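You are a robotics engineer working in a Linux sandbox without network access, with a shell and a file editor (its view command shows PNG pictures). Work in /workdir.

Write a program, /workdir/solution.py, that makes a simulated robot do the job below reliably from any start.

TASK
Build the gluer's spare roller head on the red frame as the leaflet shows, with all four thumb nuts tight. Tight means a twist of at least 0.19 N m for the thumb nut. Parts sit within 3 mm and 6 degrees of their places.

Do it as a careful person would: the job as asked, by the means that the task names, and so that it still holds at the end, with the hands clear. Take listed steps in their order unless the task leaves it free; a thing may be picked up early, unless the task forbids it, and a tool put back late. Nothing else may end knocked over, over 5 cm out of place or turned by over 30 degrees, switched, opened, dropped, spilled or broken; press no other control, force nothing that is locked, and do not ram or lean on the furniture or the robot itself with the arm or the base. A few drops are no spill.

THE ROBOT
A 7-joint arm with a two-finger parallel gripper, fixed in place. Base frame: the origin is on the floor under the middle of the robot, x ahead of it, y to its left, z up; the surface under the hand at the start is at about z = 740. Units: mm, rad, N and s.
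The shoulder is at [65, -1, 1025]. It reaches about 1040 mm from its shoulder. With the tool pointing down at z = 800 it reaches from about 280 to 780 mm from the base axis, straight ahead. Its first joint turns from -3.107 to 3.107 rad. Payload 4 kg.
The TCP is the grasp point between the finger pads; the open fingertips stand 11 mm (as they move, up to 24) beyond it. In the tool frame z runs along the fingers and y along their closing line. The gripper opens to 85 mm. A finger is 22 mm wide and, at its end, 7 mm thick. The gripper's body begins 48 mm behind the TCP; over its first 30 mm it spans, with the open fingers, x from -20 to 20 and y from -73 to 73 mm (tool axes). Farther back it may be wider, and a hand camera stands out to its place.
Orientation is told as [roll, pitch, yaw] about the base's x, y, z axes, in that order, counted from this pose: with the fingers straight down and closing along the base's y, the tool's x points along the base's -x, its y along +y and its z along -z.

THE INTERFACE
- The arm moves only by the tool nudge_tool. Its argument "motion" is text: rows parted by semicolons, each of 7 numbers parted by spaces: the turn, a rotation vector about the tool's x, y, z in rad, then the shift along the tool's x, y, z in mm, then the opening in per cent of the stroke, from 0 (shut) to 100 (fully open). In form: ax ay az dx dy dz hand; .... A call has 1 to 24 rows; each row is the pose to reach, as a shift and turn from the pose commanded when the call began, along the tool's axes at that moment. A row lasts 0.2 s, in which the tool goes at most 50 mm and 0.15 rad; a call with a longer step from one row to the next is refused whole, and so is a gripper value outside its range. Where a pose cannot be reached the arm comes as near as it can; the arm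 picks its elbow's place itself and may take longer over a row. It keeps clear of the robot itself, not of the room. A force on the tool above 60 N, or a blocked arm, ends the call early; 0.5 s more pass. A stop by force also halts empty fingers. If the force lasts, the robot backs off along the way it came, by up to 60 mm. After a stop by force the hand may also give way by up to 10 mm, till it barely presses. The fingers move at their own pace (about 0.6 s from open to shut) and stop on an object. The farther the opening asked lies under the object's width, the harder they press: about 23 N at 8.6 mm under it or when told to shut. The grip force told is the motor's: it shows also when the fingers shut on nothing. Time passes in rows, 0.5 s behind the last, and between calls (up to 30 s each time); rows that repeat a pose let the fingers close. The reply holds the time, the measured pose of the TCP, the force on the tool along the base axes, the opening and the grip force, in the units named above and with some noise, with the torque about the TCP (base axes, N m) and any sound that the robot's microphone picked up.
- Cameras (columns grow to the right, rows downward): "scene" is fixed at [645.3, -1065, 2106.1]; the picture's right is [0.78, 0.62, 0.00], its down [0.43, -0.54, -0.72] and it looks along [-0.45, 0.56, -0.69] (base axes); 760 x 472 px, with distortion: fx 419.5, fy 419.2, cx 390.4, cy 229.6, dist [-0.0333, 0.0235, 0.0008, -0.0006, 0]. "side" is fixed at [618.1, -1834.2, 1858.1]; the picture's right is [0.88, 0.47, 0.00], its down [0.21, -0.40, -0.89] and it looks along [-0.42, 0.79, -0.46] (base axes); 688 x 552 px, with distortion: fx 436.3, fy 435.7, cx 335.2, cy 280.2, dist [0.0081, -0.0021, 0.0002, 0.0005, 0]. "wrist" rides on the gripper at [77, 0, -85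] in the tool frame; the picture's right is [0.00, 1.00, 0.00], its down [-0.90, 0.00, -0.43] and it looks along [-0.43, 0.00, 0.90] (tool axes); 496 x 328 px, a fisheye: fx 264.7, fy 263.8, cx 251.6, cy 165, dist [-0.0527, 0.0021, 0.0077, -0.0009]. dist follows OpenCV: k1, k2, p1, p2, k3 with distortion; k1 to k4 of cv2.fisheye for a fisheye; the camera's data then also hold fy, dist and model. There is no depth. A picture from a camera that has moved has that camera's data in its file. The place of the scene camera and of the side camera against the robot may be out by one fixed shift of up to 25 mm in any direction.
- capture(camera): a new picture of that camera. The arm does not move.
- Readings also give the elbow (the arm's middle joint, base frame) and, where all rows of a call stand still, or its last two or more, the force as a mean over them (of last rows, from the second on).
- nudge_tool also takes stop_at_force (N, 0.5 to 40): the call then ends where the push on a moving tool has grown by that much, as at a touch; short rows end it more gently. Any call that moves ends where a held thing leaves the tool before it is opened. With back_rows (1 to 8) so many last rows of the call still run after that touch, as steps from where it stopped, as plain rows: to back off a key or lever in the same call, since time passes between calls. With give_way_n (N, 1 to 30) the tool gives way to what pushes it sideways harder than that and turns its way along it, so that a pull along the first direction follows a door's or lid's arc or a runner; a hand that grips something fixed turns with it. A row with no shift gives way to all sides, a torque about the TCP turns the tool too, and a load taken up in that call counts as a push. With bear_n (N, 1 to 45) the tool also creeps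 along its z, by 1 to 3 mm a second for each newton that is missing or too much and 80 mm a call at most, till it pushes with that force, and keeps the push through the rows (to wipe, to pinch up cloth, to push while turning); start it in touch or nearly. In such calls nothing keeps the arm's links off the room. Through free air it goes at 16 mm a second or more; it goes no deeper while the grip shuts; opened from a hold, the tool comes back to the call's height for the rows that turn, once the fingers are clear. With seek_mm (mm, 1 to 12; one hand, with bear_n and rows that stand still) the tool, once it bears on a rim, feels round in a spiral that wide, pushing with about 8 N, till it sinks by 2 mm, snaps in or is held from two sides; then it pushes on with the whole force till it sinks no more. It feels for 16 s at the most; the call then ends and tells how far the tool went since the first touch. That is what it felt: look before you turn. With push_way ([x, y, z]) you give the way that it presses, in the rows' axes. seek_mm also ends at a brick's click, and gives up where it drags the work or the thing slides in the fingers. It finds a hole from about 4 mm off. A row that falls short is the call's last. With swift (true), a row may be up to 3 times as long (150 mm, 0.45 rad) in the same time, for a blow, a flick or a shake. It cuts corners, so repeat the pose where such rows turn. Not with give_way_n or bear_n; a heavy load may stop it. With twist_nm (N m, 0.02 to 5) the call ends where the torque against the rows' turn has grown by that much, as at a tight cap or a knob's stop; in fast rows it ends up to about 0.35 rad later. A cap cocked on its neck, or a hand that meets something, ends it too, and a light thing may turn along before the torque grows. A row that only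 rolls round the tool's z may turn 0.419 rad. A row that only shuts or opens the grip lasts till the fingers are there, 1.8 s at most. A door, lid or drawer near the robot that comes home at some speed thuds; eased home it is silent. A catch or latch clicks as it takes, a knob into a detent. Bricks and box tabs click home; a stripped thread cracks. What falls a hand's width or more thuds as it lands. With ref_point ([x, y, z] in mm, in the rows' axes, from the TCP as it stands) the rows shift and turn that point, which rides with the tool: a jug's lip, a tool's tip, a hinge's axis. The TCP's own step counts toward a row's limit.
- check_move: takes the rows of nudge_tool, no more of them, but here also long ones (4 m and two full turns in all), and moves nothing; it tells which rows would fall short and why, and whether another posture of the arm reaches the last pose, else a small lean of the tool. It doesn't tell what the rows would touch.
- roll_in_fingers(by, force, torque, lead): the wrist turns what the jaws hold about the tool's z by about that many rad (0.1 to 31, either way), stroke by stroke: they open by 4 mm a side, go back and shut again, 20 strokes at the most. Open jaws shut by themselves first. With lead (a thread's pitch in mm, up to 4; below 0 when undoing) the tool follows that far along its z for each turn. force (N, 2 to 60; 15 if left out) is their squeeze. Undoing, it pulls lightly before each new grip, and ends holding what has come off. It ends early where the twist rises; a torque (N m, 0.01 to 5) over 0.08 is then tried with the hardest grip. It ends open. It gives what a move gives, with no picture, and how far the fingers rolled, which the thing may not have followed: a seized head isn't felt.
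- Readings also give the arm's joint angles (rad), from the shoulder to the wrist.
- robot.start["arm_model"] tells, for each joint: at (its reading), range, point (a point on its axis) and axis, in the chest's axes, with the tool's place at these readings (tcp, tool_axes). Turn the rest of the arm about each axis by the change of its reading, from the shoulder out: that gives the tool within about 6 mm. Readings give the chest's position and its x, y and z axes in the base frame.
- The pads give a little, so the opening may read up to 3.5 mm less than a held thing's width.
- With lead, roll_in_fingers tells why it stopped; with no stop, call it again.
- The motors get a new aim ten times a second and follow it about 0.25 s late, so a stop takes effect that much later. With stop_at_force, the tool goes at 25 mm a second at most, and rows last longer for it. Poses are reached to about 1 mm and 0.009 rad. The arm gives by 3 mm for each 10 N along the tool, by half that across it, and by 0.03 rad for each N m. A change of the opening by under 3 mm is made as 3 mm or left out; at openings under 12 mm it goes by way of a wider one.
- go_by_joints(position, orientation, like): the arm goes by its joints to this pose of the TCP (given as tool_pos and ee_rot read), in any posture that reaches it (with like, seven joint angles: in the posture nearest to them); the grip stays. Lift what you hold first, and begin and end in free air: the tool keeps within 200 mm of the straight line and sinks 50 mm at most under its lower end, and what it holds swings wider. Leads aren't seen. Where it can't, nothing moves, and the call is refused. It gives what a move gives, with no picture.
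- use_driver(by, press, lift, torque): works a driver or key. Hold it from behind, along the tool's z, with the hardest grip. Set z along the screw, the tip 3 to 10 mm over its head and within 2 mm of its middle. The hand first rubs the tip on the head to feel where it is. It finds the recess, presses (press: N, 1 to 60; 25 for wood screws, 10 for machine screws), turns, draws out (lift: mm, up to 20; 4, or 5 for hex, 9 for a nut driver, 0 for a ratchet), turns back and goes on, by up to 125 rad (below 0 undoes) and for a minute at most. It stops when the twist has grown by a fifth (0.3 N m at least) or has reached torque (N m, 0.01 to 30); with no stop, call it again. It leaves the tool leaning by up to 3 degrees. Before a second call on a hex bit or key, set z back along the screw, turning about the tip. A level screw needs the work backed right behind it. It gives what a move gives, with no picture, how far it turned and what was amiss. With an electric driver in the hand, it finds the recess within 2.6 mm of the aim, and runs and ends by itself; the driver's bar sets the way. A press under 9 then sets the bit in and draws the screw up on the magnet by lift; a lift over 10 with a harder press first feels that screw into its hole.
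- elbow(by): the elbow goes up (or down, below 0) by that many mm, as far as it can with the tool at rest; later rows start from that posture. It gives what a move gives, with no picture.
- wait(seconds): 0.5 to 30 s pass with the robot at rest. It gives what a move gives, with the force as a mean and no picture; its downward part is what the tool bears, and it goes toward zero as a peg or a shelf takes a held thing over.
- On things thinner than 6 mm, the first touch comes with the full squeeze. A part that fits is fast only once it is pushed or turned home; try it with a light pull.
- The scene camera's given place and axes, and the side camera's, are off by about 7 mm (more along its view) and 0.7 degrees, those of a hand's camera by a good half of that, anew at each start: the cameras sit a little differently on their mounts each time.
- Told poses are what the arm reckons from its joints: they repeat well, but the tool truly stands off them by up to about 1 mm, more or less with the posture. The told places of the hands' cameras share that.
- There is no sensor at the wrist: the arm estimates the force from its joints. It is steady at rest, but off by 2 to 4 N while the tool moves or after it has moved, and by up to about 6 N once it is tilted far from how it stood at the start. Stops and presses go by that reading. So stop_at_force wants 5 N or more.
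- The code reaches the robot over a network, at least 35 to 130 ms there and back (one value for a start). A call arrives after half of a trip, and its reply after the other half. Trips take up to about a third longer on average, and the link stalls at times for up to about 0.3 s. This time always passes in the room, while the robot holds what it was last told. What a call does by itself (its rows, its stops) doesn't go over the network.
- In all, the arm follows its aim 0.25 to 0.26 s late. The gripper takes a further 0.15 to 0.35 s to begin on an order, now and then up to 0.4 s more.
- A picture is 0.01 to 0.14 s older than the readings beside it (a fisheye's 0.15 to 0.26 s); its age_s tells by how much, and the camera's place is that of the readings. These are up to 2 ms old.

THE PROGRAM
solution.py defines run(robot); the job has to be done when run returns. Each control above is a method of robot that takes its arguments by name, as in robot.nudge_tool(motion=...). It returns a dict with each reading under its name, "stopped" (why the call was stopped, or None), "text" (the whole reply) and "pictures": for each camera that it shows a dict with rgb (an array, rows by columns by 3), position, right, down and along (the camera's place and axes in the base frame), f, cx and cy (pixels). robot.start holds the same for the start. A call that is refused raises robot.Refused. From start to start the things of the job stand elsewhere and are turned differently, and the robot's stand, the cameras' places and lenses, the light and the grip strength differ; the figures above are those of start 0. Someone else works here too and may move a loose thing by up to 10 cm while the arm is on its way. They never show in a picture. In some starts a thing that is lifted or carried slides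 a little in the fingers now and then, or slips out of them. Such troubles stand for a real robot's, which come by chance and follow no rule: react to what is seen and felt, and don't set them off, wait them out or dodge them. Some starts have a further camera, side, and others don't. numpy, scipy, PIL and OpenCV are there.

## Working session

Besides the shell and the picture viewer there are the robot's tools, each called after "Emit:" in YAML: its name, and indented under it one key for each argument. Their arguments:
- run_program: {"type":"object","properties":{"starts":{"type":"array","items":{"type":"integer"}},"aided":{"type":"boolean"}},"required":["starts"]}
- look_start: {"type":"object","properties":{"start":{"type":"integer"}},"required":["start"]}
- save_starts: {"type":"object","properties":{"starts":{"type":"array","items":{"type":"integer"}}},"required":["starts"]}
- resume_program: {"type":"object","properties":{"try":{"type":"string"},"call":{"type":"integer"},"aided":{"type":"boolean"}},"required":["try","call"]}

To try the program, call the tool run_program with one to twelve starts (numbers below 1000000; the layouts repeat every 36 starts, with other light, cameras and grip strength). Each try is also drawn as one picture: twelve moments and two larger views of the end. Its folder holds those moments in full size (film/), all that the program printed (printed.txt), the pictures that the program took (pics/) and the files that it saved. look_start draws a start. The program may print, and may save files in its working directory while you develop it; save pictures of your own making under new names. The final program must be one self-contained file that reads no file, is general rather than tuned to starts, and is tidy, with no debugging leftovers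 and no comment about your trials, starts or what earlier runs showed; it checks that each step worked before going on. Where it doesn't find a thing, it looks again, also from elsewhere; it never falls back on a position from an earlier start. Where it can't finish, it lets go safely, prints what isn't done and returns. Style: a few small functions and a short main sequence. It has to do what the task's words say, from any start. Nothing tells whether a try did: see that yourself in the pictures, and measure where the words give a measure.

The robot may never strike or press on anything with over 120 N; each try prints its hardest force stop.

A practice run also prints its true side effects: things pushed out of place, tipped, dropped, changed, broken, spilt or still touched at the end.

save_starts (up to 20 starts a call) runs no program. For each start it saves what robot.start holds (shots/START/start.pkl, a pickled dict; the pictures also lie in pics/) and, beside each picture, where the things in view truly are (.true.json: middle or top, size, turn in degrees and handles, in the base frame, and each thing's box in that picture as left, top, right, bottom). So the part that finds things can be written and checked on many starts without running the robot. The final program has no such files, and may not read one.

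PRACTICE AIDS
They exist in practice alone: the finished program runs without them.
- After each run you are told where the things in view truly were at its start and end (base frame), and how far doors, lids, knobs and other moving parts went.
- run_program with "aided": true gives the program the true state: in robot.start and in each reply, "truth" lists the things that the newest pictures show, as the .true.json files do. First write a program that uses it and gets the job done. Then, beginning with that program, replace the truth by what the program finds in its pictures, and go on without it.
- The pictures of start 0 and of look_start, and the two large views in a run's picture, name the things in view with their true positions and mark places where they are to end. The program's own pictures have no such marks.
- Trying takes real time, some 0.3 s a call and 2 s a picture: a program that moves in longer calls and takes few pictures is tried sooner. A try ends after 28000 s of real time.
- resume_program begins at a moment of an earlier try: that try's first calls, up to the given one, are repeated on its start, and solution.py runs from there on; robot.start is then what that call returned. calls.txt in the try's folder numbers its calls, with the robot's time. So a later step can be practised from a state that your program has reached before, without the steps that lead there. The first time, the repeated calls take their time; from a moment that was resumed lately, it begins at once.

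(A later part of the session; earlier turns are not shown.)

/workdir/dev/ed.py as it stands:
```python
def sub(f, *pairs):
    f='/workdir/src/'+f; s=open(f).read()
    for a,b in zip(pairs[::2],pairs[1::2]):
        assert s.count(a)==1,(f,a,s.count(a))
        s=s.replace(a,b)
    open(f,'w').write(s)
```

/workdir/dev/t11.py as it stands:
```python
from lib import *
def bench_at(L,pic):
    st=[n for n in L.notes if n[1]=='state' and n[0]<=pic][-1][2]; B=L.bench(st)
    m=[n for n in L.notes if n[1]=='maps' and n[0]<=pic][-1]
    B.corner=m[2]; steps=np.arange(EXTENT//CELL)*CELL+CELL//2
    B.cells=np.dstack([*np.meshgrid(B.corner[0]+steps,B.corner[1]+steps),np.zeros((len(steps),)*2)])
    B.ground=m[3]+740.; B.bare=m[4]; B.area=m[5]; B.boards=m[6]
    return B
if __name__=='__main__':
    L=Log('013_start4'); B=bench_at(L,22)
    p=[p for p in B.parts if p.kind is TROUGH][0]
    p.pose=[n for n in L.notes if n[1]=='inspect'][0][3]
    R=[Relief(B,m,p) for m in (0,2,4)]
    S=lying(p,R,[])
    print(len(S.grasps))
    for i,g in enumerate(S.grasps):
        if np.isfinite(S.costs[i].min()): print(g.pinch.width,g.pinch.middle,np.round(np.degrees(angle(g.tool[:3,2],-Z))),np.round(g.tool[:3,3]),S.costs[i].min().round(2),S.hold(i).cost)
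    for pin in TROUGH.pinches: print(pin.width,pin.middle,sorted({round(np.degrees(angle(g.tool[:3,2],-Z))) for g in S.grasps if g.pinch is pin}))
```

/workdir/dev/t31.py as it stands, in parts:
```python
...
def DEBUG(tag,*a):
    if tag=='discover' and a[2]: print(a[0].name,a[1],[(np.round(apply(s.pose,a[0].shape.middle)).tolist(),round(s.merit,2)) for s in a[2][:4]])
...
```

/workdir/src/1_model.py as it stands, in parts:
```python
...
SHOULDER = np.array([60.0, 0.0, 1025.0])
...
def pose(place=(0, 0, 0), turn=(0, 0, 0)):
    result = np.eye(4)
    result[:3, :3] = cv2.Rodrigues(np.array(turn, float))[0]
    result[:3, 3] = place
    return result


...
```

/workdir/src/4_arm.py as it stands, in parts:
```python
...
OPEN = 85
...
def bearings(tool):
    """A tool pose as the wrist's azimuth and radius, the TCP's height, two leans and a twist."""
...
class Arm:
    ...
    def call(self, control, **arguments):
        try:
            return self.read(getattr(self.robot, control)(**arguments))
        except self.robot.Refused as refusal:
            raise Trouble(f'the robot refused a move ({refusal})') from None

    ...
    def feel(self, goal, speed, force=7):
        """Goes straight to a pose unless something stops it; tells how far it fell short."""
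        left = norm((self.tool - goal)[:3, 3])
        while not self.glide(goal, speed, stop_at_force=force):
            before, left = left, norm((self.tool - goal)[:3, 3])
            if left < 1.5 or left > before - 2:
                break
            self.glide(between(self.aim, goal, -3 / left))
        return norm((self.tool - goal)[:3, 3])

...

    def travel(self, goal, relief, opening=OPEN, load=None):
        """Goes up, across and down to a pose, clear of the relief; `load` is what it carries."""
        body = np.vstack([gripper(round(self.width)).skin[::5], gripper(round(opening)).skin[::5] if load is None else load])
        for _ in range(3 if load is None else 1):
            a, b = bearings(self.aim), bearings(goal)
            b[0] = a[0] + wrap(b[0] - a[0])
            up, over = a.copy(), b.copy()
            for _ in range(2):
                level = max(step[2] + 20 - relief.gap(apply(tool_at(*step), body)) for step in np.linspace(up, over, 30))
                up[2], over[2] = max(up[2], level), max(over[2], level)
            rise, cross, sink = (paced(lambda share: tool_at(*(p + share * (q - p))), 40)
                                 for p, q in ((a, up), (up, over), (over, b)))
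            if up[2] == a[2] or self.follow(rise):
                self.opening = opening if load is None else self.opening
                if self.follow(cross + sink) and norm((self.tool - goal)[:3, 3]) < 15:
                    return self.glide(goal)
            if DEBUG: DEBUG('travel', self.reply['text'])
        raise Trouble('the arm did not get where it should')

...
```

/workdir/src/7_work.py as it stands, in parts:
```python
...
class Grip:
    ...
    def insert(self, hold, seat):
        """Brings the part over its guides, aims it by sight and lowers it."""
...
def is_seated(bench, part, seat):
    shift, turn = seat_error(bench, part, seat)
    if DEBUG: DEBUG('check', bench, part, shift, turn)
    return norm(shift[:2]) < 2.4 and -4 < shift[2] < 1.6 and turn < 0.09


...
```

```bash
cd /workdir && cat runs/029_start7/printed.txt | cut -c1-300; tail -5 runs/028_start7/calls.txt | cut -c1-200; wc -l runs/028_start7/calls.txt; cat dev/mkres.py dev/rs.py
```

```text
start aside -5 [ 73.  69. 408.] [0.81 0.24 0.   1.52 0.   1.39 2.34] [ 342.5  296.5 1066.6] 0.0 None
twist 2.8 aside -5 [108.  68. 401.] [0.6  0.31 0.   1.64 0.   1.19 2.8 ] [406.5 237.6 999.7] 2.7 None
twist -2.8 aside 142 [ 44. 202. 366.] [ 1.4   0.5   1.22  1.67 -0.48  1.32 -2.3 ] [ 406.2  236.7 1000.6] 14.2 None
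-100 aside 242 [ 44. 323. 266.] [ 1.48  0.87  1.76  1.68 -0.85  1.64 -1.91] [406.1 236.4 999.9] 16.0 None

-100 aside 259 [ 90. 376. 166.] [ 1.37  1.15  2.07  1.67 -1.06  1.97 -1.69] [ 406.3  236.2 1000. ] 17.5 None

the robot refused a move (500 is not a number from -400 to 400)
the robot refused a move (500 is not a number from -400 to 400)
twist 0 aside 156 [ 43. 219. 357.] [ 1.42  0.55  1.29  1.66 -0.54  1.36  0.56] [ 406.8  238.1 1000.3] 24.7 None
-100 aside 242 [ 47. 325. 263.] [ 1.47  0.88  1.76  1.66 -0.86  1.66  0.89] [ 406.9  237.9 1000.1] 26.4 None
-100 aside 258 [ 93. 377. 163.] [ 1.37  1.16  2.07  1.66 -1.07  1.99  1.11] [ 406.8  238.  1000.2] 27.9 None
200 aside 157 [ 43. 219. 356.] [ 1.42  0.55  1.3   1.66 -0.54  1.36  0.56] [ 406.7  238.2 1000.5] 30.3 None
200 aside 69 [ 72. 133. 392.] [ 1.12  0.36  0.73  1.65 -0.25  1.23  0.26] [ 406.8  238.1 1000.5] 32.2 None
-100 aside 226 [ 40. 302. 290.] [ 1.48  0.79  1.66  1.66 -0.79  1.57  0.82] [ 406.7  238.2 1000.2] 34.8 None
0.0 aside 226 [202. 225. 293.] [ 0.88  0.78  1.65  1.67 -0.78  1.56  0.82] [ 480.2   -0.2 1000.3] 38.4 None
1.0 aside 229 [-82. 296. 287.] [ 1.88  0.8   1.67  1.67 -0.8   1.58  0.83] [ 287.   353.5 1000.1] 42.7 None
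0.0 aside 225 [202. 225. 293.] [ 0.88  0.78  1.66  1.67 -0.78  1.56  0.82] [ 480.    -0.1 1000. ] 47.1 None
1.0 aside 230 [-83. 297. 286.] [ 1.88  0.81  1.68  1.67 -0.8   1.58  0.83] [286.6 353.5 999.6] 51.4 None
1334 2916.6 s nudge_tool
1335 2916.7 s capture
1336 2917.7 s nudge_tool
1337 2918.7 s nudge_tool
1338 2919.6 s nudge_tool
1338 runs/028_start7/calls.txt
# mkres.py RUN PIC [extra.py] : writes dev/rs.py, which restores the state noted at picture count PIC; prints the call to resume at
from t11 import *
import base64,zlib
run,pic=sys.argv[1],int(sys.argv[2]); L=Log(run)
st=[n for n in L.notes if n[1]=='state' and n[0]<=pic][-1]; m=[n for n in L.notes if n[1]=='maps' and n[0]<=pic][-1]
home=[n for n in L.notes if n[1]=='state'][0][2][0]
blob=base64.b64encode(zlib.compress(pickle.dumps((st[2],m[2:7],L.d['mount'],L.d['gains'],home)))).decode()
open('dev/rs.py','w').write(f'''
import base64 as _b64, zlib as _zl
def survey(arm):
    st, m, arm.mount, arm.gains, home = _pk.loads(_zl.decompress(_b64.b64decode("{blob}")))
    K = {{k.name: k for k in LEAFLET}}; B = Bench(m[0] + EXTENT // 2); B.frame = st[0]
    B.parts = [Part(K[n], T, seat) for n, T, seat in st[1]]
    B.ground, B.bare, B.area, B.boards = m[1] + 740., m[2], m[3], m[4]; B.home = home
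    return B
'''+(open(f'dev/{sys.argv[3]}.py').read() if len(sys.argv)>3 else ''))
caps=[l.split()[0] for l in open(f'runs/{run}/calls.txt') if 'capture' in l]
print('state of picture',st[0],'call',caps[st[0]-1])

import base64 as _b64, zlib as _zl
def survey(arm):
    st, m, arm.mount, arm.gains, home = _pk.loads(_zl.decompress(_b64.b64decode("eJztnQmYFMXdh3cAXVFENMaQhChiVMQPRcUooPaAKOgqqEQUFeVaWLlZFpFDRWQ5FAVl8MRbkYgneEcZPCKeKCriiQRhCSqH8Yom6jc7e8zRV1V1Vf+ra37vkye4u9NdVe9L9+70zDZTGs0/t2lRmtaz9xo5bsToCYdcMHBUeekhI8YNr7iwf3l5/wmJ2U0uKC8dOGrk2IrycQMrEvMSs3dIPzIxu3jkoJqHzEuUFFUmjo8NSMxInJFoXRIraVTSaHqirOHsHQZVTBhdWr1Rg8FHJ2bNrPl6w9mxYxI9evQ4+dcU6f8rKapIDJh1/JSyE3/pcHiPquT7ewyevv7rKqv7f3d58bBblx93/r2nDmkXnxhfeHr688l92/ycftzhcy5Y+vLKN5d9u7TdsJtfGx9fsn3UhpvnL1324Imvz+519tvL1n3yS2rv26zHO513XqzljHiRJ9utRGoafROtZ+9RfuGAAaWDWg4ZPq60Zfmo4cNLyxNlDcp2qF5nWXHuKndLzfvYFS26DNtUlfx88bNjv+1dlfzxpk9vOfzD66w92+9346SyMfHfj/7dHdvPrrLe+/HQ79purEoO/Ozg63bsmrD+03r93l3nTI1/cvjatcvanZB8q+3aMxovvsX6ZOBDG2M/b7M6nbx+SpuOM5nm3WNGYvauA8vKR41gmvKn2w497K07qpJ9m8+cP/v2quS0UV9+tFvHWVbfq1p/t/LtyvjqnS7qNuKOKmtL544zV6e+/vUBLbrsecOVVrPZA2asuXNw/MDKe3d44u3jktd2Gjx8++nXWZ0WPvOnR37ZZr23d4cfvziWfcq7pB1XlI8aN6TMc8J7r+9w5pQbq6x/73jhI/MXVVkVZ7xzygutK5Infjbpk+eGzIr3Xbmg+M5FVclNd5y2/obU4/5kDfzNd9NKrNPWH//GoI5l8c43XXLi0sWjrccvXjts7SNDrI7X9PpkY+rvxsKNdz3TaTDb342049SRcOHo0aXlLQeOGjHAc8qXrvjfnueNeCR54ZS9Vkz5aJs1tMWyJpP3XWId2P+wI5pNnxGf8MTYFv97d1ty2aDPnxj71qPJma83ub/BHUut2T/Envxi94viHf598H5bX3/MKtvUaexBLz+S3Pj+z6u7vLvN2nWHj87d1IN9yjsPLk39ZR49vH9Fqed8f9n3hqNeW7PJuvmjxWP223ODtfa+nT5f9fUb1pJ3Zq1u8GRFvON5A//V46yNyaGNrnrp5GurrN/PWbjw4NdXWiWtG64bs/f0+BG/77Lq24rLk2ddf9BrD+yzOvlx99W7Lmi/1Zp17PczJ87lmO+A8gsHDSltOaC/99/h+f3WbDmuvCr5UdWEPkUrq6xnYkNnndajMjnkjS8XvTpxSvzNOypWzV9Zldw8raxrcepxtxyw/7wJ+06yyt/dc/j7rfrH//DwlmZP/LE0uWnWiL69ls60FnbaNKVf6q/ElpObbz7rSeb5lh3rNcmeh125a0mfKmvF0Xf1vuHzquRRU9rPHNr1puTwRye8ceTX58Sve+/5xCGfVVmtrlly4AfnVVl3X/9Ih8XjFyQPWNVm4NetLo83WjNn65UN7rY+OXFL99YH9rWea9ljce+ftlmVb3/209GPsUvdo6L/8OEtB5T2L79w5JCWA4aPGjjMU25izPive+/+XrKqvMExHw/Ymlw0ZOXP5790rjXy4we+7/iXfvGLlt7Y/eUBW61Ffxj/4oWpx00t+fuTvdeOSR5z0c1j9xkxNb5u5Jo5n/15rNXuyg9aHXDPoVbH1sN22pySW/rC3KanDGWXe4rXJDccetn0Dq9ss15p36TB7995zhq07I4tCy/vZd08vP2mMQdMjc8Yuv+O/d55Ltmqya8T/px63JrxH77RZ3K5ddBzO27d/e7T42eNbHP/nytPSJ590r6nzdlSnvzsX1UHVk/ymgcf+OHz4exyfzO2bFR5BYfdo774xwFfvlxlPTD7pGsenlBlnRp/sPfES6ckn26+4OG9fro8vuPx75/VbGJVcv/uY3+cmnrc9BvvafNyh8uTt256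snTf/xsSX7Wmsuny/x2QbDvxz8WLP5hhVZ763zfGpCZ+++Q5E4ePYrd7rtckb5v5z9Xzmq2x4s+e9/K5H25Jnn3EW0d2++lia68f3p/23Pnl8XELXtq924dbrAGPDhi59+5rrPcnzWm39nfjrZW7Hj12l+8vib92S9mgP111aXLYuAd+99g3I6wvTnr9gSdTk/y866S2iZHsdpsMKy2tPuH6ax2xR8nzb937r+Qzbfd6emTZBmvOrJ3avrJ/qTXiwXZ79/vyivgxI8quLS3bkOx09fsPTko97q6HJg34x62XJ9f0fD+5JLlX/Itn97r90YXDk2cf2eqBF7ZPSfZed/qIxakZf7rg6l4bytm1DvWa5MKdVs/+9Ocvkk981avZoD3XJucdesjclfe8nWxw/N5zmq8YFP/22dsmH/zLOqt3tz2eaPHQ5uQHfZofua5sVbLX1Psm3vR/k+Nv/e6fI0YseSw5udHftm6pXJO8Z/yG3yy/d4tVMalH1/05vpM1rigbN2JAy5HjKjydfh/f+sdNDd9Ldhu63+qH+21N7hp/bd5nZ9+RnNWn8S7NT54W/7Djd82e6b/VWt5gn3N+bPpesmTyX275+JR51vC9Dv32gA494uce+cOUudcuSB5+yaBDTo7dlOxR1WGv81MnsDEHjps9hOOv6gSvSc5ZOqPplT9ss+7ufdMfPtt6trVyaofEEfH7rKO+POvqoyaUxQc9/OHea+O9ks88dudOz6eCdmx/6NBZF1yW7L7fB2e/cs7U+Ml/uP3r2Z3vS/74SYsN3fe5zOqw/6ZNPVL7W9b3k+atRkia5MLvO7ec0fXd5DM7v3jVrhO2JlfOer73vJf+Zv3u0NdvvfnmKfGPYttGvzJ1q1X64fXHrSx5Nzm/xWn3dDjlzOSGTX2f3OW0snhsXbvnuqyca234aP3CHucvsj6756NbFny3zVpcfM0hM0dLmuRvF706ZrevNlvDHp15xd+S65MdBl8xeugZN1jN4pOfPPj9ofHRlz5y/pLl6615zdq899WWzdauKx/+eNXZva1mHZ+a0bZyUvyy9n/frduT85I3rHg0dvoeqR8ob3ix2drUz7Lftere/91hHAf9kPLS0pEtB4wbPNjnR9lT36o46ZNl65O7flt1/hNbNyfX3zdx0V7nVVonbW+88oVbpsbvGb/6cWvbZmttwy9bHJd63LL5f2r7m1lXWPfOfWPF9XP7xx+8fP+7T5x7TvLIS3456PjnZ1s/vz278pDU35E/f9/uhXfZT1Nl13tNsurH5vtd9MZ6a9ffH370CRs3W8u+LH1vYuU4a+Rul+29rXR4fNrGQX2e2rA52bvF8YPuSD1uVq+P+0x7tjJ51zVl5zz49qXxA29YPLrv5hnJz/+z6L+TrH7W1Uvf2jI8NcltS3bc0ID922np9ERr+zQbVKYn2Sz92HXly2v+rFhevZHt0aeuq/5fallNZjcYd1j2s7rJTs/quhRNa+g9OQAAAAAAAAAAAAAAAAAAAAAAAAAAAAAAAAAAAAAAAAAAAAAAAAAAAAAAAAAAAAAAAAAAAAAAAAAAAAAAAAAAAAAAAAAAAAAAAAAAAAAAAAAAAAAAAAAAAAAAAAAAAAAAAAAAAAAAAAAAAAAAAAAAAIABNKaeAFBJ48YIbDCNGyOwwTRujMAG07gxAhtM48YIbDCNGyOwwTRujMAG0zgf6gkBmdjyIrBJOORFYHNwzIvApuCSF4HNwDUvApuAR14Ejj6eeRE46vjkReBo45sXgaMMQ14Eji5MeRE4qjDmReBowpwXgaMIR14Ejh5ceRE4anDmReBowZ0XgaOEQF4Ejg5CeRE4KgjmReBoIJwXgaNAgLwIrD+B8iKw7gTMi8B6EzgvAmuMhLoIrC9y8iKwpsjKi8BaIi8vAmuIzLwIrB1y8yKwZsjOi8BaIT8vAmuEirwIrA1q8iKwJqjKi8BaoC4vAmuAyrwITI7avAhMjOq8CEyK+rwITEgYeRGYjHDyIjARYeVFYBLCy4vABISZF4FDJ9y8CBwyYedF4FAJPy8ChwhFXgQODZq8CBwSVHkROBTo8iJwCFDmRWDl0OZFYMVQ50VgpVDHrYbagcFQp62B2oKxUIetg9qDoVBnzUBtwlCos2agNmEo1FkzUJswFOqsGahNGAp11gzUJgyFOmsd1B6MhTpsDdQWDIY6bTXUDoyGOi7yKgZ5DQd5DQd5DQd5DQd5DQd5DQd5DQd5DQd5DQd5DQd5DQd5DQd5DQd5DQd5DQd5DQd5DQd5DQd5DQd5DQd5DQd5DQd5DQd5DQd5DQd5DQd5DQd5DQd5DQd5DQd9DQd5DQd5DQd5DQd5DQd5DQd5DQd5DQd5DQd5DQd5DQd5DQd5DQd5DQd5DQd5DQd5DQd5DQd5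DQd5DQd5DQd5DQd5DQd5DQd5DQd5DQd5DQd5DQd5DQd5FaCTSuSVjl4ykVcyuunUbT4RR7/jRa/ZRBwdv9/pNJeIg59XjQbPN40G14uMBtd7jcaWF4FNwiEvApuDY14ENgWXvAhsBq55EdgEPPIicPTxzIvAUccnLwJHGt+6CBxlWPIicGRhy4vAEYU1LwJHEva8CBxBePIicOTgy4vAEYM3LwJHCv68CBwhRPIicGQQy4vAEUE0LwJHAvG8CBwBguRFYO0JllenwMXFxdRT0I+gefUJXLxz051ROI/geXUJXLzz7nvunipMPQ+tkJFXj8DVef/YfM/dETgLOXl1CJzOu/fef0TgLGTlpQ9ck3f//WsCo3AaeXmp+9bmPeigdGB8E04jMS9x4Lq87dpVB26OQ7gaqXlJA9fnPeKIVOBW6UO44PtKzksYOJO3Y8cj2rVNH8IF/1OW9LxkgbPyHntsx6PSh3DB/xitIC9R4Oy8Xbt2Prb6EN6/0J8nKclLEjgnb7eSbl1Th3C7gwo8sKK8BIFz8/Y8o2e3rp07HlHggZXlDT1wft4+Z/Qs6XpsgQdWmDfkwLa85/Xp3bNbgQdWmjfUwPa8A/v1OaPAAyvOG2Jgh7yDB55X4IGV5w0tsFPeEQUeOIS6YQV2zDu6sAOHkzeUwM55Ly7owGHlDSGwS95JhRw4vLzKA7vlnVrAgcPMqziwa97Kwg0cbl6lgd3zzi7YwGHnVRjYI++cQg0cfl5lgb3yXl+ggSnyKgrsmffmwgxMk1dJYO+8dxZkYKq8CgL75L2nEAPT5ZUe2C/v4gIMTJlXcmDfvA8VXmDavFID++d9vOACU+eVGJgh71OFFpg6bjWSlsKSd3mBBaZOW4OUpTDlfbGwAlOHrUPCUtjyvobAJAReCGPeNxGYhoDLYM37HgITEWgRzHnXIDAVAZbAnnctApMhvACOvP9EYDoEp8+TdzNzYJN+wZ86bA2Ck+fK+xVrYLN+wZ86bTWCU+fL+41v4M4m9tUgsODEOfN+7xV4wLl/PeWE444y7/xcRB9YcNq8eX92DVwxYvAFZ592UpdO7c28e0Nh5C1yCjz/mhmXXTxm6MDzzjz1ROvow9qYefeVCOYtKm7KmbfYFvi+O2667qppk8eNHNKvz+knH3/MkYccsI9h33xriWDenXdvzpd3l+zArzz/zNLF99x6/ZyZUyaUDxvU98we3eIdDm+zX4vfGvbNt5YI5t3zj6248jbNBH7/rULrG7F3Qdd+823Lk7dpXeCNhdg3Ur/FUP+z1VE8edOBfyrUvhH6LaSsH5078+Rt2rRxrHD7Rua3CHOeGZXw5EXfqOXt1rM3R97C7htuYNFJ2q5r9GPPW+B9wwwsOkWHy1ZDmfMWet/wAotO0PGq5DjWvAXfN6zAotNzueh8GWNe9A0nsOjkXF9TmMWWF321vkmhx0tG85jyom+RxjcZ9XxF8DaWvOhbTRTz3nznIoa86JsminnvWbzEPy/61hDFvA89/qxvXvStJYp5n1q+wi8v+tYRxbwvvrbKJy/61hPFvG++97F3Xp6+xYb/M5RRzLtm7UbPvE2bNPr5+23/+ueH77z+0nNPPOz2/ro0O5t+IEcx7z83b/fK27TpTkU//vvLDZ+uXrli+dNL7r97gdP7Y2seaf4/MxrFvF9985NX3qa7NPrfd1s3rftw1WsvPvv4Qwtvv/HaK6/Ie39789/WYHxfPf6RZ+73sTfyyltc9PN/vv7i80/ee/Pl5FOP3n/XLYmrp182fvSFmd9PabVPizQF0FeHf6Sd/9cUir3zfv/N9q+qPvvg7Vdf+PtjD9572w1zZ02dOHZ46fln9exe/ftlbdscsF81BdFXXmDRCQjkdT18dyluVPMG6I3Vb3F/4x/Lnnzkb3fePG925aUXjSrrf06v6n+d8Kj2hx3SJkWB9JUVWHR4uXmLfv6p5v3tH9f+isrSB+6tfop0+cTqp0jV/zph5+M6HX3k4YcX0BNho/JWn5vTv5+yqv5XzNJPkS5JP0U6o2dJ9xO6WMd0wIWOUOrKzJt7bn7ztRWZXxGdd82MKROqnyL16d2r5yknnXh8YV3IChxYeGCpefPPzc9mfgN4VuXUSeNGDB7Yr+85Z6WO4QK7UBk0sPCwkvPmn5uXZH7B+7KaezT0q7kLR+djC6xvoMDCg8rL63JuXpS5QcO4mltw9K65ycpRR7Q7qKD6BggsPKTMvC7n5tsy998YWnOHlZKae+i0NfEuHJ5EPK/LuXle5v459efm9C10Wpl4Fw5PoprX+9w8K3N7pKxzc/U16ALLKxZYfDT+m2u45fU+N1+WuftVzrl596YFllcksPhYAjfXEDw3j8vcvS733FxoefkDi48kcnMN0XPz0MzNCQv23FxL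qHm5b64hem7ul7n3ZMGem2sJNS/3zTVEz829M7cWLdhzcy2h5uW+uYboubkkc2vggj031xJqXt6bawifmztnbu1dsOfmWkLNy3lzDfFz81GZO7cXdl62vuK7D3RzjQDn5rbG3ZhflHDzct1cI8i5ufCuSLoRbl6em2tkH7zc5+ZC/8kqQ7h5OW6ukXPwcp+bC/0nqwzh5mW/uUbuD1bc52bkrUNJXo/XFBhvrpH3gxXOzcIoyevxmgLbzTXyf7DCuVkY+Xkd+mb96Mxycw37k16cm4WRntd+fu6X/tl5FuPNNRyf9OLcLIz0vA6Xroamf3ielz58fW6u4fKkF+dmYWTntV96rj+Ab0sfvys8fj3f9YIkzs3CyM6b/9KR/QBetWbtxi3f/teW1+uCJM7NwsjOm/vSr/MBvP6Lr//z6467spybaw9enJuFkZ03+60bzgfwB59Vbf3ufw13Zjo31x68ODcLIztv5q1XzgfwytWffP7Fv3/M/hVuhheLcG4WRnbeuqfBzgfwS6+/8+G6Tduyb8HA9GIRzs3CyM5b8zTY+QB+evkrb73/6YYvq2+hknPw+r5YhHOzMLLzuh/ADz/x3D/eePejf/6r/gBmf7EI52ZhJOd1PYDvfWDpM8+/+nb6FmY/xXZqyvdiEc7N2uByAN/1t0eeXPaP9DWO7T/8skMTzheLcG7WBqcDeO4Nty988LG/v1B3jaNBY94Xi3Bu1gWHA3j61Ylb7r7/0aeSL9df4+B+sQjnZl2wHcCTr7jy2htvvy/7GofAi0U4N2tC/gE8ZsKUGdfMX5BzjUPkxSKcmzUh9wAeMnLcJdOuuu6mO7KvcQi9WIRzsx7kHMB9Bw0rn3j5zDnX35p9jUPsxSLk1YOsA7jXOf3LRl10ad41DrxYFGkyB3D3nmedXzp87MS8axx4sSja1B3Ax51wyl/PHXDh6PG51zjW48WiaFN7ALfv1OWk086+YPCIipxrHB/gxaKokz6A2xx2tHXiqWfmX+NYuRovFkWd6gN4nwMOOfKY408+3XaN4x28WBR5ipv+tsV+bQ7vEO/W48ycaxxPL1/xFl4sijxu1zhST5Fe8rsgiXOz/rhc40g/RfK9IIlzs/64XOOoforkf0ES52btcbrGMfeG2+5NPUViuCCJc7P22K9xVD9Fuiv1FInlgiTOzbpjv8aRfoq08CG2C5I4N+tO3jWOMRdfVv0U6e77GS9IIq/m5F7jSD1Fmpx+inQfLkgaQvY1juqnSBOmpF8GxgVJM7Bdo6y92QouSJpBzR0bst9IWXO/BlyQNAPbLxPW3OwMFyRNIe+NlLVnaFyQNIacFxnqztC4IGkM2Qdw3Rl6Ki5ImkPmAK47Q188CRckzaH+AK47Q6eOYFyQNIjaA7juDF19U0pckDSIuttS1pyh03cdxQVJk6i/yJE6Q9fcVhYXJE0i84/Vda69rywuSBpF/Rm67sbBODebRe0Zuu6+sjg3G0bNGbruvrK9cG42jeozdN19Zbvj3GwexU3r7it73Ak4N5tHcd19Zdt36oJzs4nUfA+ufq8dzs1GUv9eHZybzaT2vXY4NxtK7ZuhcW42lNoTNM7NppI+QePcbCzpvjg3m0r6/Ixzs7GkX2XAudlYUqfn5jg3G0vxzk2b7o5zs7kUF6cS4+A1mWIcvAAAAAAAAAAAAAAAAAAAAAAAAAAAAAAAAAAAAAAAAAAAAAAAAAAAAAAAAAAAAAAAAAAAAAAAAAAAAACAtszvUvsfiYrEgLIGZTuUFFUmyopnJM5ItC6Jnbqu+n/TE2VNZjcYcFhi1syazzcsW9qjR4+Tf02R/r+SotTGs7oUTWtIuhYAAAAAAAAAAAAAAAAAAAAAAAAAAAAAAAAAAAAAAAAAAAAAAAAAAAAAAAAAAAAAAAAAAAAAAAAAAAAAABhBLBajngJQRyyGwAYTiyGwwcRiCGwwsRgCG0wshsAGE4shsMHE8qGeEJCJLS8Cm4RDXgQ2B8e8CGwKLnkR2Axc8yKwCXjkReDo45kXgaOOT14Ejja+eRE4yjDkReDowpQXgaMKY14EjibMeRE4inDkReDowZUXgaMGZ14EjhbceRE4SgjkReDoIJQXgaOCYF4EjgbCeRE4CgTIi8D6EygvAutOwLwIrDeB8yKwzkjIi8D6IiUvAuuKpLwIrCfS8iKwjkjMi8D6ITUvAuuG5LwIrBfS8yKwTijIi8D6oCQvAuuCYxgENgWXLAhsBq5RENgEnJLEcIo2BZe8CGwGrnkR2AQ88iJw9HEq4f4hAkcMpxD2MAgcUZwq+H8KgSOCUwTHMAgcRRhLunwagTXH0b9bGASOGi72EdgM3OUjsAF4qHcNg8CRwUu8yr4IHAq8eWM4RUcJgbw4RUcHobw4gqOCp3C/MAis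O8J5cYqOAgHy4gjWH7dijl90CYPA2uIkOjc0QxgJfRFYCR61HL6KwBHDsxXPrfgRWEec7AqGQWD9cJIrHAaBdUNaXgTWEUezQcIEjZs1DRAYZ6/C5dgehcBh4aLVRTdjGATWBTepbrYROFK4OmX8vFsYGX0RODDuSt1Ms4aR0ReBA+LlM0jfmKy7soQtxCw8bbp8hTmMjLwIHAQHl24naNdtPMIEj5szMuDEwaR7SZdtPMMEC5s3MuDEwWNGp62O8zY+YQJUtQ0N+HCwmP2n8xMk3jBiQe37Abw4OMz9DzlvtZGwkxgC8+NgUHITqTuj1hU1PELU/JAlJwsC0+CVoeY5kpwqMQSmwMGdkiZSd0YtLTo4mJOTwC2MrP0AFpQF8Agjaz/AF1X2PcPI2g/ww02+49dkgcBh4abe6UsSQeBwcPCV5U1OAJfPS7ogBjxw0p6lLbB9j7N84P1nvfgBnHFwHsuxFiiAz9+SgAMU5b54Cew4OMvu4vQI3gReOwk0QO2uQzYWKRyUZWdxeohIAyUHcN2ew7MVORyc5VRxeohIA/tbA/Ij8b98Ea6pSOKgLF8dp3SvBr4PEd81cMJBWSDlPhEEH8GwZ+CEg7J8dU5SBRswZUJdeXDnddvQQb9gXvY3ygM/uPPy9M15z7T7RgzTQl8xGPIK92UYzj0T8spAIC9zX4bhvCohb3BE8rL2zezAfVeelZA3KAx53cX66M++pOG1BfvskJcTB2c2d65q/fIy/kzMMz3U5UI0LyO+wyGvUpys5dmTF5c/r9fg0l0YiKO2XH0y83L+bOU5umwVJuIsLsefo1mZfUWmiL5MuJnLMmj/kteW8vN6vhcAeOKurl6hm1VZfX0m6D6SVBFm4lXGt5lQXte/Lq4zZH4pAuTj3cb2mTytIn15MyFvAPzqOH7Ivr2Ms7NrX5keDMUvT27gug049sAwpO8McfSK4ps3W27WNsw7YRjRd4YCT5dBGoa8WYGzt2Ldjf+IvjPEyVkUprz2b7o2ve4b+o/oO0OcnEVhzGv7odkm2GNLvxF9Z4i8ojDnjeX+xpZdsdtG/iP6zhDfe0XhyFsT2Lah3478R/SdIb73isKVN3PBOWdD7x35j+g7Q1zXEIUzb9YRnOdZvK7w914E9oU7r+s3QsYC3I08d47A3vDG9U7JEIC7kO+A6uREH65QWUa5HuszoN8Mfaep0E/E4aqao5T9kb4D+syQYZrqBEUbjqA2payPYxjQc4pM01ToKMIwx3RUyvgwlvE8psg4TcWmIglbIHelfN6F87BNBuTD5M3TKY924TqskwG5MHrzVMquXLwN+2xAFqzavJWyChcvwzUdUAeHNk+jbLrFs3BOB9TgrIdLpu82PqMxZeGdDUjjKofTJ+OFYeEsAtMBni+kChj1sy2ehXsyCFyNpxgBoz6yhbNwT8VtR4WFjxcBpV6yhbqIfa9w2lPh4StFwKirae/tXGcgNA2nPRUeDEoEjDp/2j+E4xyC5S3swExCBIyyfzZ3WPssmF4Q9N9xYcKoQ0CpaIf8ecS43x7ivN+ChNmGgFLRELkfxiQcvrFCLcyuQsSoaAf7p0T2ZN9vwcFlQkCpYAgZu3HYbcHBJ0JEqlgJrw9FCVGrLvB6EJEqUiL4LhynUmjwaxCxGjhLwB1kdlRgiFgQ0RqwSqDNc/ZUWIhJEPEaKEqAjfN3VVCIOhARG6CJ8KYO+yokxA2ImBVOIrih884KiCACRNSKtuAfy3+fBUCw9Yu4FSzBPxTLXk0n6PpF5AqG4B+KZa9mE3z9InrFIvCPxLxrU5GxfBG/Qg34B2Lft5nIWbyIYKEG/AOx79tEZK1dxLBABP5hmHdtJPKWLqI490OmqfAP4zJ2QSBz6SKSc4dlmQr/KC5DFwJyVy5iOXdchrnwD+IycgEge+EimnNH9p8L/xjO4xYA8hcuIjp3bN/Z8A/hPKz5qFi3iOnc4f3mwz+C86jGo2bZIqpzx/eZD/8AjmMaj6pli8h2/m+F339lLFRv1K1axDZHBv7dM+7YKFQuWkQ3ewX+vTPu2CTULlpEOPOE+HfOumdzUL1mEeOOE1Lz87PMpeqI+kWLOHeYj6IfoKUuVT9CWLWQdNtsnCclsG+FK9WPUJYtZD1vLs5zEtizwnXqR0gLF/KeMxO3SQnsWd0ytcNhrWoWLiQ+ax5ucxIpaluysdjXGrP/k59KhmJTXz8L9ykJRc1ds7E4+tQscM6mcnabN4axONhUuXhR+94TEtmrqhXqhW2lmf9Us34h/349RHbqtT9jsK3T2aq6IeXkkL0/U7AtNPdDNQaCxXCcjez9GYJtnfmfUKMgWA35P19JXZxG2JZpX7kaB8FyyD5+pS5NI2yrdFq7GguBesj++UrqyvTBtkjnxavRIDmI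3L0ZgW2RbstXI0JuEbl7MwHbGt3Xr8aE1CJSd2YCtjV6GVDjQmIS8V0Z2te2Rm8FSmQEiZI7F0m7MQfbEv0cqLARqIo0JC5IG2wr9Lcg34fsUIJIW48+2BbIokG2D8mZRJG1HI2wLZBNhFQjUhsFQcpqtMK2PlYTEp3I6xOQ4EvRDdv6OFxIkyIvUECCL0UzaheVWV79KllkSNKiIJQYQW1qR/2iqv/MfutaEVfg4JPQg2Dr0I/8NeUuksGHDDNqUokQYBFaYltR7iqZjAR2oyqWAMJr0BPbkvJWyaQkqBwFmUQJoFJHbGvKXyablGB2pEcKQCCb2mFfVN7PV4zuAwWW3igAQYXqhcOqYjnHNLsXcUEy8wRGilZdcFxWLOug5hEjakhOl9y5CO9VmlodcFmXqBkxR4IhPGcivmNJZrXAZV3iWkUkiY7mNQ/xfUsyqwXOKwskll9TgOFcZ5Gzd74h5Nklx3lhfCJsn+T1xOOeZ2KZ/XMNIkWsHuQvjO9vuvNeuAOzD8g7MbFR5KjVgfx1CVq0f4FHFd+gXBMTGkeKWS3IX5eoQoevssviGFRkbvwjBdaqC/nLElbo9HVWWxyDCs2Ne6ygVrUhf1kBHDo9gM0Xz6BCU+MdLaBUfchflt+ivSQ4biJJOCc8i+bfPjrkr4phza4SXDbyV+avmxe+ZfNvHxXcWnit2dGC12Z+0vxk88O5boEdRAO3Ep5Ldvikjytva36u+WFaude4gcXqgVsH7zXbP+ur28ubz8YCsC3d+5xjAm4VfBad91km4e7iGDbnhHHtHoNL8kuMWwMfb2LK3dSJ7M1vLLbVuw8vyS8xbgV8zIlKd5YntjfvkYJoENqFlrj595YXQLuDPeG9eY0TTITQLjTEzb4y7IED/G3xGCWwCyP6urlXiC2wkjGC65BkmBQ380rJC6xkhOBCJBkmxdm7w5dk68+SqGT/EpxI0EuNs3XHL8oOoHbvErQE3YkGODp3/bqAZ6EvBUaOmOB7oSbfSr4cCZ69vhh09x7DgiL/vEED+OxDVV8SlxqSb8UmR5Jn9wcEHMB72EIn34pNjizRHo8IOoTHqIVOvhWbHImm3R8SeBD3QQubfCs2OxJNez0o8DBugxY2+VZscoJqZv2rIjdwyBa1xVYjX45MzT6PDTaUx7iFS74VmxyZmn0fHWww13ELl3wrNjkyNTM8PthwLuMWLvlW7HJkambZItB4LuMWLPlW7HIkambcJtCITuMWLvlW7HZkaI7x7Urms7HCxqbFpifYlf/afTgO5rWZ+IhZwwK7l3w/NR+ICq/dh/NgnhuKjZczLHAQkyso6yOhEDUbuo3muSXXo+2jArc3+GYbitk+sIv0E83wwoLjtnwPzx8VuL6BO/vPPF2OJj1Nx7xG887Eu0HOpICLv/qD1tGYk0nvRj7DeW4rQqgKdcZDUJ5nl438dpSnm78U9xYx5K3HS5GHMIcvsOkWKMW9CfLWw2zWfTu2XTE8yGVT/k2Qtw4/TW7OnGSy+BZJJbINSOPvyUWak00G3yKpRLYBabj01m7htGmR91ua65ULpRLaCBSxmct5+usu3fdEzzqebTuhjUAR84t0WRcneSRn/yfPeLljI68w7L74Hef8C0fcfzcymwo9nQLV8Ajjlpy9NfJSwOeMW3PWptzD1W+KvMLwShN8fG1erq0zO0FeUfilcT6+7r+ET+/cs6zbCHCL492m7uE4OdOgWndmIMHhkDcIAr75hNcPJDqe0FYUKnWEXzef8uDDCW0WukdNEfDNJ71+INHRhLajkakfIsIzAnk8i76zRmiWJC41RMg4k/iaL9YMEmQgoVmS+dQMYev1Er2+6voGPL5BBGcGguX1Dpw1SJCRhLYlMKklotJzVbp9IdCb6DK7R15RRKXny/Q3HWDnyCuMqHWbTj/X4ntG3iAIercLFfyi7cH2N2iKzAbUwW3PTanAl5wemzMpoQlSmdQUbn9uSt2+JlIm87HYXEAGboNuUgW3dA4TQ15ZCHVx8iq4WZF7GLH9gVwEujibFdsq93lyoImFZSxi8HdxUSs5iNy9FTDcXdzkim0laVphmIoo3F3cBItsI2lSYbmKJNxd3BSLbCNlSuG5iiTcXdwkC2wiY0bhmYoovF3cNHNvIGU+IYqKKpxhXEVL6iJpN6AeLqMeqqV04RwTMMAX0l22lC5cIwIm+GM665bQhWs8wIhITifhgbPwDQdYEQtqNx6wCt9ggB3RpPnOA1XhGwrwIB41V3qAKpwjAS6CdM32LlqFcxjAS6CuWebFqnAOAvgJWLbevUgVziGACIHb1trnz8I5ABAjeFzbO3ayP5IzblgyTERS36LcD/26IG9oSAicewRn9ipnyJA8GIvswHV7lTRgKA6MRlLf/MByhgvF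gOFICOxwipYzVFgOjCaswGJ7BYGR1Df/FwKDDxOyB2OREDj3hyynPIL7BBKQ1Ne2n4AjENkwkMB5Y86/exZwADIfxhE0bszzCA60SyCDYG0zOZwCBdsjkEKwtJkanp8Q2yWQQaAOWTmyPhL9hf+8PQIpBAuRqVH/gYQdoq9EZPWo/S8Zu0NgmcjKERP4FUPPHQI5SOwhYVe5OwQSkNZDwo5ydwikIKeHhL3k7A9IQ2oaKVAbMQzqnHaojRgGdU471EYMgzqnDWohpkHd0wa1ENOg7mmDWohpUPfMh9qHcVAHzYNah3lQF82DWod5UBfNg1qHeVAXzYXahoFQJ82BWoaJUDfNgVqGiVA3zYXahoFQJ82BWoaJUDfNhtqFkVBHzYbahZFQR82CWoWZUFfNglqFmVBXzUBtwlCos2agNmEo6Gk46Gs4CGw4ZH3ROByI+tZEBuohyYu+4UHRN4a+4UEQGH3DBH0NB30NB3kNB3UNB3UNB3ENB3UNB3UNB3UNB3UNB3ENB3UNB3ENB3UNB3ENB3VNB3ENB3ENB3ENB3ENB3ENB3ENB3FNB3ENB21NB20NB20NB23NBm0NB2lNB2kBAAAAAAAAAAAAAAAAAAAAAAAAAAAAAAAAAAAAAAAAAAAAAAAAAAAAAAAAAAAAAAAAAACoZn7L2v9IVCQGlDUo26GkqDJRVjwjcUaidUns1HXV/5ueKFsyq0vRtIaUEwUAAAAAAAAAAAAAAAAAAAAAAAAAAAAAAAAAAAAAAAAAAAAAAAAAAAAAAAAAAAAAAAAAAAAAAAAAAAAAgBnEYjHqKQB1xGIIbDCxGAIbTCyGwAYTiyGwwcRiCGwwsRgCG0wsH+oJAZnY8iKwSTjkRWBzcMyLwKbgkheBzcA1LwKbgEdeBI4+nnkROOr45EXgaOObF4GjDENeBI4uTHkROKow5kXgaMKcF4GjCEdeBI4eXHkROGpw5kXgaMGdF4GjhEBeBI4OQnkROCoI5kXgaCCcF4GjQIC8CKw/gfIisO4EzIvAehM4LwLrjIS8CKwvUvIisK5IyovAeiItLwLriMS8CKwfUvMisG5IzovAeiE9LwLrhIK8CKwPSvIisC4oyovAeqAsLwLrgMK8CEyP0rwITI3ivAhMi/K8CExJCHkRmI5Q8iIwFSHlRWAaQsuLwBSEmBeBwyfUvAgcNiHnReBwCT0vAocJQV4EDg+SvAgcFkR5ETgcyPIicBgQ5kVg9ZDmRWDVEOdFYLVQ140hsEqo26ahlmAu1GVrodZgKtRd66EWYSbUVbOgVmEi1E1zoJZhHtRF86DWYRrUPW1QCzEL6poOUCsxCeqWjlBLMQfqki5QazEF6o6uUIsxA+qKHlCrMQHqhp5Qy4k+1AV9oNYTdaj7+UItKNpQ12OAWlGUoW7HBLWk6EJdjhFqTVGFuhsz1KKiCXU1DqhVRRHqZlxQy4oe1MU4odYVNah7cUMtLFpQ1xKAWlmUoG4lBLW06EBdShBqbVGBupMw1OKiAXWlAFCriwLUjQJBLU9/qAsFhFqf7lD3CQq1P82hzhMYaoF6Q10nONQGtYY6jgSoFeoMdRsZUDvUGOo0UqCWqC/UZeRAbVFbqMNIglqjrlB3kQW1R02hziINapF6Ql1FHtQmtYQ6ikSoVeoIdROJUKvUEeomMqF2qSHUSaRCLVM/qIvIhdqmdlAHkQy1Tt2g7iEbap+aQZ1DOtRC9YK6hnSoheoFdQ35UBvVCuoYCqBWqhPULVRA7VQjqFMogVqqPlCXUAO1VW2gDqEGaqvaQB1CEdRadYG6gyqovWoCdQZlUIvVA+oK6qA2qwXUEdRBbVYLqCMohFqtDlA3UAm1Ww2gTqAUarn0UBdQC7VdcqgDqIXaLjnUARRDrZcaav+qofZLDLV+5VALpoXavnKoBdNCbV891IZJoZYfAtSKKaF2HwbUjgmhVh8G1I4JoVYfCtSS6aA2Hw7UlsmgFh8S1JqpoPYeEtSaqaD2HhbUnomg1h4a1KJpoLYeHtSmSaCWHh7Upkmglh4i1KopoHYeJtSuCaBWHirUssOH2nioUMsOH2rj4UJtO3SohYcMte6wofYdMtS6w4bad9hQ+w4Zat2hQy08XKhthw+18VChlh0+1MZDhVo2AdTKw4TaNQXUzkOEWjUF1M5DhFo1CdTSw4PaNA3U1kODWjQN1NZDg1o0EdTaw4LaMxXU3kOCWjMV1N5DglozGdTiw4HaMh3U5kOBWjId1OZDgVoyIdTqw4DaMSXU7kOAWjEl1O5DgFoxKdTy1UNtmBZq+8qhFkwLtX3lUAsmhlq/aqj9EkOtXzXUfqmh9q8Yar3kUAdQC7VdcqgDqIXaLj3UBZRCLZce6gJKoZarAdQJVELtVgeoGyiEWq0OUDdQCLVa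LaCOoA5qs1pAHUEd1Gb1gLqCMqjFagJ1BlVQe9UE6gyqoPaqC9QdFEGtVReoOyiCWqs2UIdQA7VVbaAOoQZqq/pAXUIJ1FI1gjqFCqidagR1ChVQO9UJ6hYKoFaqE9QtFECtVCuoY8iH2qhWUMeQD7VRvaCuIR1qoXpBXUM61EI1gzqHbKh9agZ1DtlQ+9QN6h6SodapG9Q9JEOtUzuog8iF2qZ2UAeRC7VN/aAuIhVqmaoQXxp1EalIdaoPQVZH2kMykrXqQpAF0sWQj3yzWhBoiVQtFKBArQ4EWiRNCSUokUtPsGVShFCDGrvkBFtp6BWUoUwwLQHXGnIEdagzTErA5YZZQClKJdMRcL0hBlCLWstkBF1xaP4Vo1gzFUHXHJJ95SgXTUPgVYciXz3qTZMQeN0hqA+DMFwTEHzlys2HQiiywyf42hV7D4mQdIdN8NUrtR4aoQkPFwnrVyg9PMIzHioSDChTHiZhOg8RGQ4UGQ+VUKWHhwwLSnyHTMjaw0KGBwW2Qyd08eEgxYR02eETvvlQkOJCsmoKKNyHgBwbUk2TQCJfPXJ8SPRMBJF+1cgxIs0yGWQB1CLJiSTJdNAVUIokK1IUU0LZQCGSvEgQTAttBWXIMiNhP6QQZ1CFLDdS9kMIdQdFyLIjaT9kUHdQBLVWXaDuoAhqrbpA3UER1Fp1gbqDIqi16gJ1B0VQa9UF6g6KoNaqC9QdFEGtVReoOyiCWqsuUHdQBLVWbaAOoQZqq9pAHUIN1Fa1gTqEGqitagN1CDVQW9UG6hBqoLaqDdQh1EBtVRuoQ6iB2qo2UIdQBLVWXaDuoAhqrbpA3UER1Fp1gbqDIqi16gJ1B0VQa9UF6g6KoNaqC9QdFEGtVReoOyiCWqsuUHdQBLVWXaDuoAhqrbpA3UER1Fp1gbqDIqi16gJ1B0VQa9UF6g6KoNaqC9QdFEGtVReoOyiCWqsuUHdQBLVWXaDuoAhqrbpA3UER1Fq1gTqEGqitagR1ChVQO9UK6hjyoTaqGdQ5ZEPtUzuog8iF2qaGUCeRCbVLLaGOIg9qk5pCnUUW1B61hTqMHKgtagx1GhlQO9Qa6jjBoTaoOdR5gkLtT3uoAwWD2l4EoE4UBGp3kYA6kjjU5iICdSZRqL1FBupQYlBbixDUqYSglhYlqFsJQK0sWlDX4oZaWNSg7sUJta7oQV2MC2pZUYS6GQfUqqIJdTVmqEVFFepujFBrii7U5ZiglhRlqNsxQK0o2lDX84VaUNSh7ucDtZ7oQ13QE2o5JkDd0AtqN0ZAHdEdajOGQJ3RFWoxpkDd0Q1qL8ZAHdIFai3mQF3SBWot5kBd0hlqKwZBndIZaisGQZ3SGWorBkGd0hlqKwZBndIZaisGQZ3SGWorBkGd0hlqKwZBndIZaisGQZ3SEWopJkHd0hFqKSZB3dIJaidGQR3TCWonRkEd0wFqJWZBXdMBaiVmQV3TDrURw6DOaYfaiGFQ57RBLcQ0qHvaoBZiGtQ986H2YRzUQfOh9mEc1EHzoNZhHtRF86DWYR7URXOhtmEg1ElzobZhINRJc6CWYSLUTbOhdmEk1FGzoXZhJNRRs6BWYSbUVbOgVmEm1FUzUJswFOqsGahNGAp11nqoRZgKddc6qD0YC3XYWqg1mAt12RqoLRgMddo01BJMhrot6ioGeQ0HdQ0HdQ0HdQ0HdQ0HdQ0HdQ0HcQ0HdQ0HdQ0HdQ0HdQ0HcQ0HdQ0HcQ0HdQ0HcQ0HdU0HcQ0HcQ0HcQ0HcQ0HcQ0HcQ0HcU0HcQ0HbQ0HbQ0HbQ0HbQ0HbQ0HaU0HaQEAAAAAAAAAAAAAAAAAAAAAAAAAAAAAAAAAAAAAAAAAAAAAAAAAAAAAAAAAAAAAAAAAAKhm/sbae3UmKhID+iZalzUo26GkqDJRVjwjcUaidUmspFFJw+mJst1mHd+v+mH9e5wUT/3RctWyy+Pp7cpmpP+8/eDR1X8ub7fqouzPT1mw6JL046f/dWrO519dmH58UfL+mfWfr56Cz/hTisrS+5tStH1g9v7iRS0r0x//8uuJy3M+/9VVNY8fXZr7+CmVNX/OHZ8zfmlFwmkKjWqmMOXZ4cPe/eXXbdZflhz0+Icvf73skvEXdn/pzNOt/9s6bHm3M3eJ/+Xvm249ot03xz196MBTqx93b58VR1/wwV+TC9tc3P7FFj9YB29o0P6BM09P/mlQE2vsB3+1Xu35Y8ufU497cMqC5586Zu+4d6ztlrOihpXp2TW/dezKDpsWfGO92K5J6n/fWH17N0lsP/Gbmq0aVyQO+X+LdShU")))
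    K = {k.name: k for k in LEAFLET}; B = Bench(m[0] + EXTENT // 2); B.frame = st[0]
    B.parts = [Part(K[n], T, seat) for n, T, seat in st[1]]
    B.ground, B.bare, B.area, B.boards = m[1] + 740., m[2], m[3], m[4]; B.home = home
    return B
# displaces the seated trough by chosen offsets and eases it in
def run(robot):
    try:
        arm=Arm(robot); bench=survey(arm); DEBUG('state',bench); seat=TROUGH.seats[0]
        part=[p for p in bench.parts if p.kind is TROUGH][0]; part.pose=bench.frame@pose(seat)
        for off in [None,(2.5,0,0),(0,2.5,0),(-3,-3,0),(1,0,0.05),(-1,5,-0.05),(7,0,0)]:
            say('OFFSET',off)
            if off:
                home=bench.frame@pose(seat); tool=min((a@grasps(TROUGH)[0].tool for a in aliases(TROUGH)),key=lambda t:strain(home@t))
                arm.travel(pose(Z*45)@home@tool,Relief(bench,25),10); arm.feel(home@tool,5); arm.grip(30)
                arm.glide(pose(Z*12)@home@tool,4); g=home@pose((off[0],off[1],0),Z*off[2])@tool
                arm.glide(pose(Z*12)@g,4); arm.glide(pose(Z*8)@g,4); arm.grip(10); arm.feel(pose(Z*45)@g,8,15)
            ok=confirm(arm,bench,part,seat); say('RESULT',ok)
            if not ok: break
    finally: save()
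```

```bash
cd /workdir && cat dev/t11.py dev/t14.py; python - <<'E'
import sys; sys.path.insert(0,'dev')
from ed import sub
sub('4_arm.py',
"""        left = norm((self.tool - goal)[:3, 3])
        while not""","""        left = np.inf
        while not""",
"""    def travel(self, goal, relief, opening=OPEN, load=None):""",
'''    def raise_elbow(self):
        """Far turns of the wrist leave the elbow aside, while `posture` counts on its being up."""
        aside = pose(turn=Z * bearings(self.tool)[0])[:3, 1]
        for _ in range(2):
            if abs((self.reply['elbow'] - SHOULDER) @ aside) > 80:
                self.call('elbow', by=400)
                if DEBUG: DEBUG('elbow', (self.reply['elbow'] - SHOULDER) @ aside, self.reply['stopped'])

    def travel(self, goal, relief, opening=OPEN, load=None):''',
"""            a, b = bearings(self.aim), bearings(goal)
""","""            self.raise_elbow()
            a, b = bearings(self.aim), bearings(goal)
""")
sub('7_work.py',"-4 < shift[2] < 1.6 and turn < 0.09","-4 < shift[2] < 1.6 and turn < (0.04 if part.kind.large else 0.09)")
E
grep -h "check shift" runs/028_*/log.txt | awk '{print $6}' | sort -n | uniq -c
```

```text
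from lib import *
def bench_at(L,pic):
    st=[n for n in L.notes if n[1]=='state' and n[0]<=pic][-1][2]; B=L.bench(st)
    m=[n for n in L.notes if n[1]=='maps' and n[0]<=pic][-1]
    B.corner=m[2]; steps=np.arange(EXTENT//CELL)*CELL+CELL//2
    B.cells=np.dstack([*np.meshgrid(B.corner[0]+steps,B.corner[1]+steps),np.zeros((len(steps),)*2)])
    B.ground=m[3]+740.; B.bare=m[4]; B.area=m[5]; B.boards=m[6]
    return B
if __name__=='__main__':
    L=Log('013_start4'); B=bench_at(L,22)
    p=[p for p in B.parts if p.kind is TROUGH][0]
    p.pose=[n for n in L.notes if n[1]=='inspect'][0][3]
    R=[Relief(B,m,p) for m in (0,2,4)]
    S=lying(p,R,[])
    print(len(S.grasps))
    for i,g in enumerate(S.grasps):
        if np.isfinite(S.costs[i].min()): print(g.pinch.width,g.pinch.middle,np.round(np.degrees(angle(g.tool[:3,2],-Z))),np.round(g.tool[:3,3]),S.costs[i].min().round(2),S.hold(i).cost)
    for pin in TROUGH.pinches: print(pin.width,pin.middle,sorted({round(np.degrees(angle(g.tool[:3,2],-Z))) for g in S.grasps if g.pinch is pin}))
# offline planning on the survey state of a run
from t11 import *
from t9 import desc
L=Log(sys.argv[1]); B=bench_at(L,15); t0=time.time(); out=[]
for k in LEAFLET:
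    for seat in k.seats:
        if k in (TROUGH,SHORT):
            se=TROUGH.seats if k is TROUGH else NUT.seats
            if farthest(B.frame,se)>REACH:
                B.bare|=B.footprint(B.things()[:1],6)>0; g=nearer(B,se); out.append(f'pull {np.round((g-B.frame)[:2,3])}'); B.shift_frame(g)
        p=sorted([p for p in B.parts if p.kind is k and p.seat is None],key=lambda p:norm(p.middle-apply(B.frame,seat)))[0]
        msg=''; n=0; r=norm(p.middle[:2]-SHOULDER[:2]); t=np.degrees(angle(p.pose[:3,2],Z))
        for n in range(4):
            try: h1,h2,done=plan(B,p,seat)
            except TypeError: msg+=' NONE'; n=9; break
            msg+=f' [{desc(h1)} cant{np.degrees(norm(turn_of(inv(h1.pose)@p.pose))) if k is COMB else 0:.0f} > {desc(h2)}]'; p.pose=h2.pose
            if done: msg+=f' rise{h2.pose[2,3]-740-seat[2]:.0f}'; break
            msg+=str(np.round(p.pose[:2,3]))
        if n or h1.cost>.8 or h2.cost>1.7: out.append(f'{k.name[:6]} r{r:.0f} t{t:.0f}'+msg)
        p.pose=B.frame@pose(seat); p.seat=seat
print(sys.argv[1],f'{time.time()-t0:.0f}s',*out,sep='\n  ')
     39 0.0
     36 0.1
     31 0.2
     24 0.3
      9 0.4
      7 0.5
      2 0.6
      2 0.7
      1 1.8
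      1 2.2
      1 2.9
      1 3.0
      1 3.3
      1 4.5
      1 5.2
      1 6.6
      1 11.8
```

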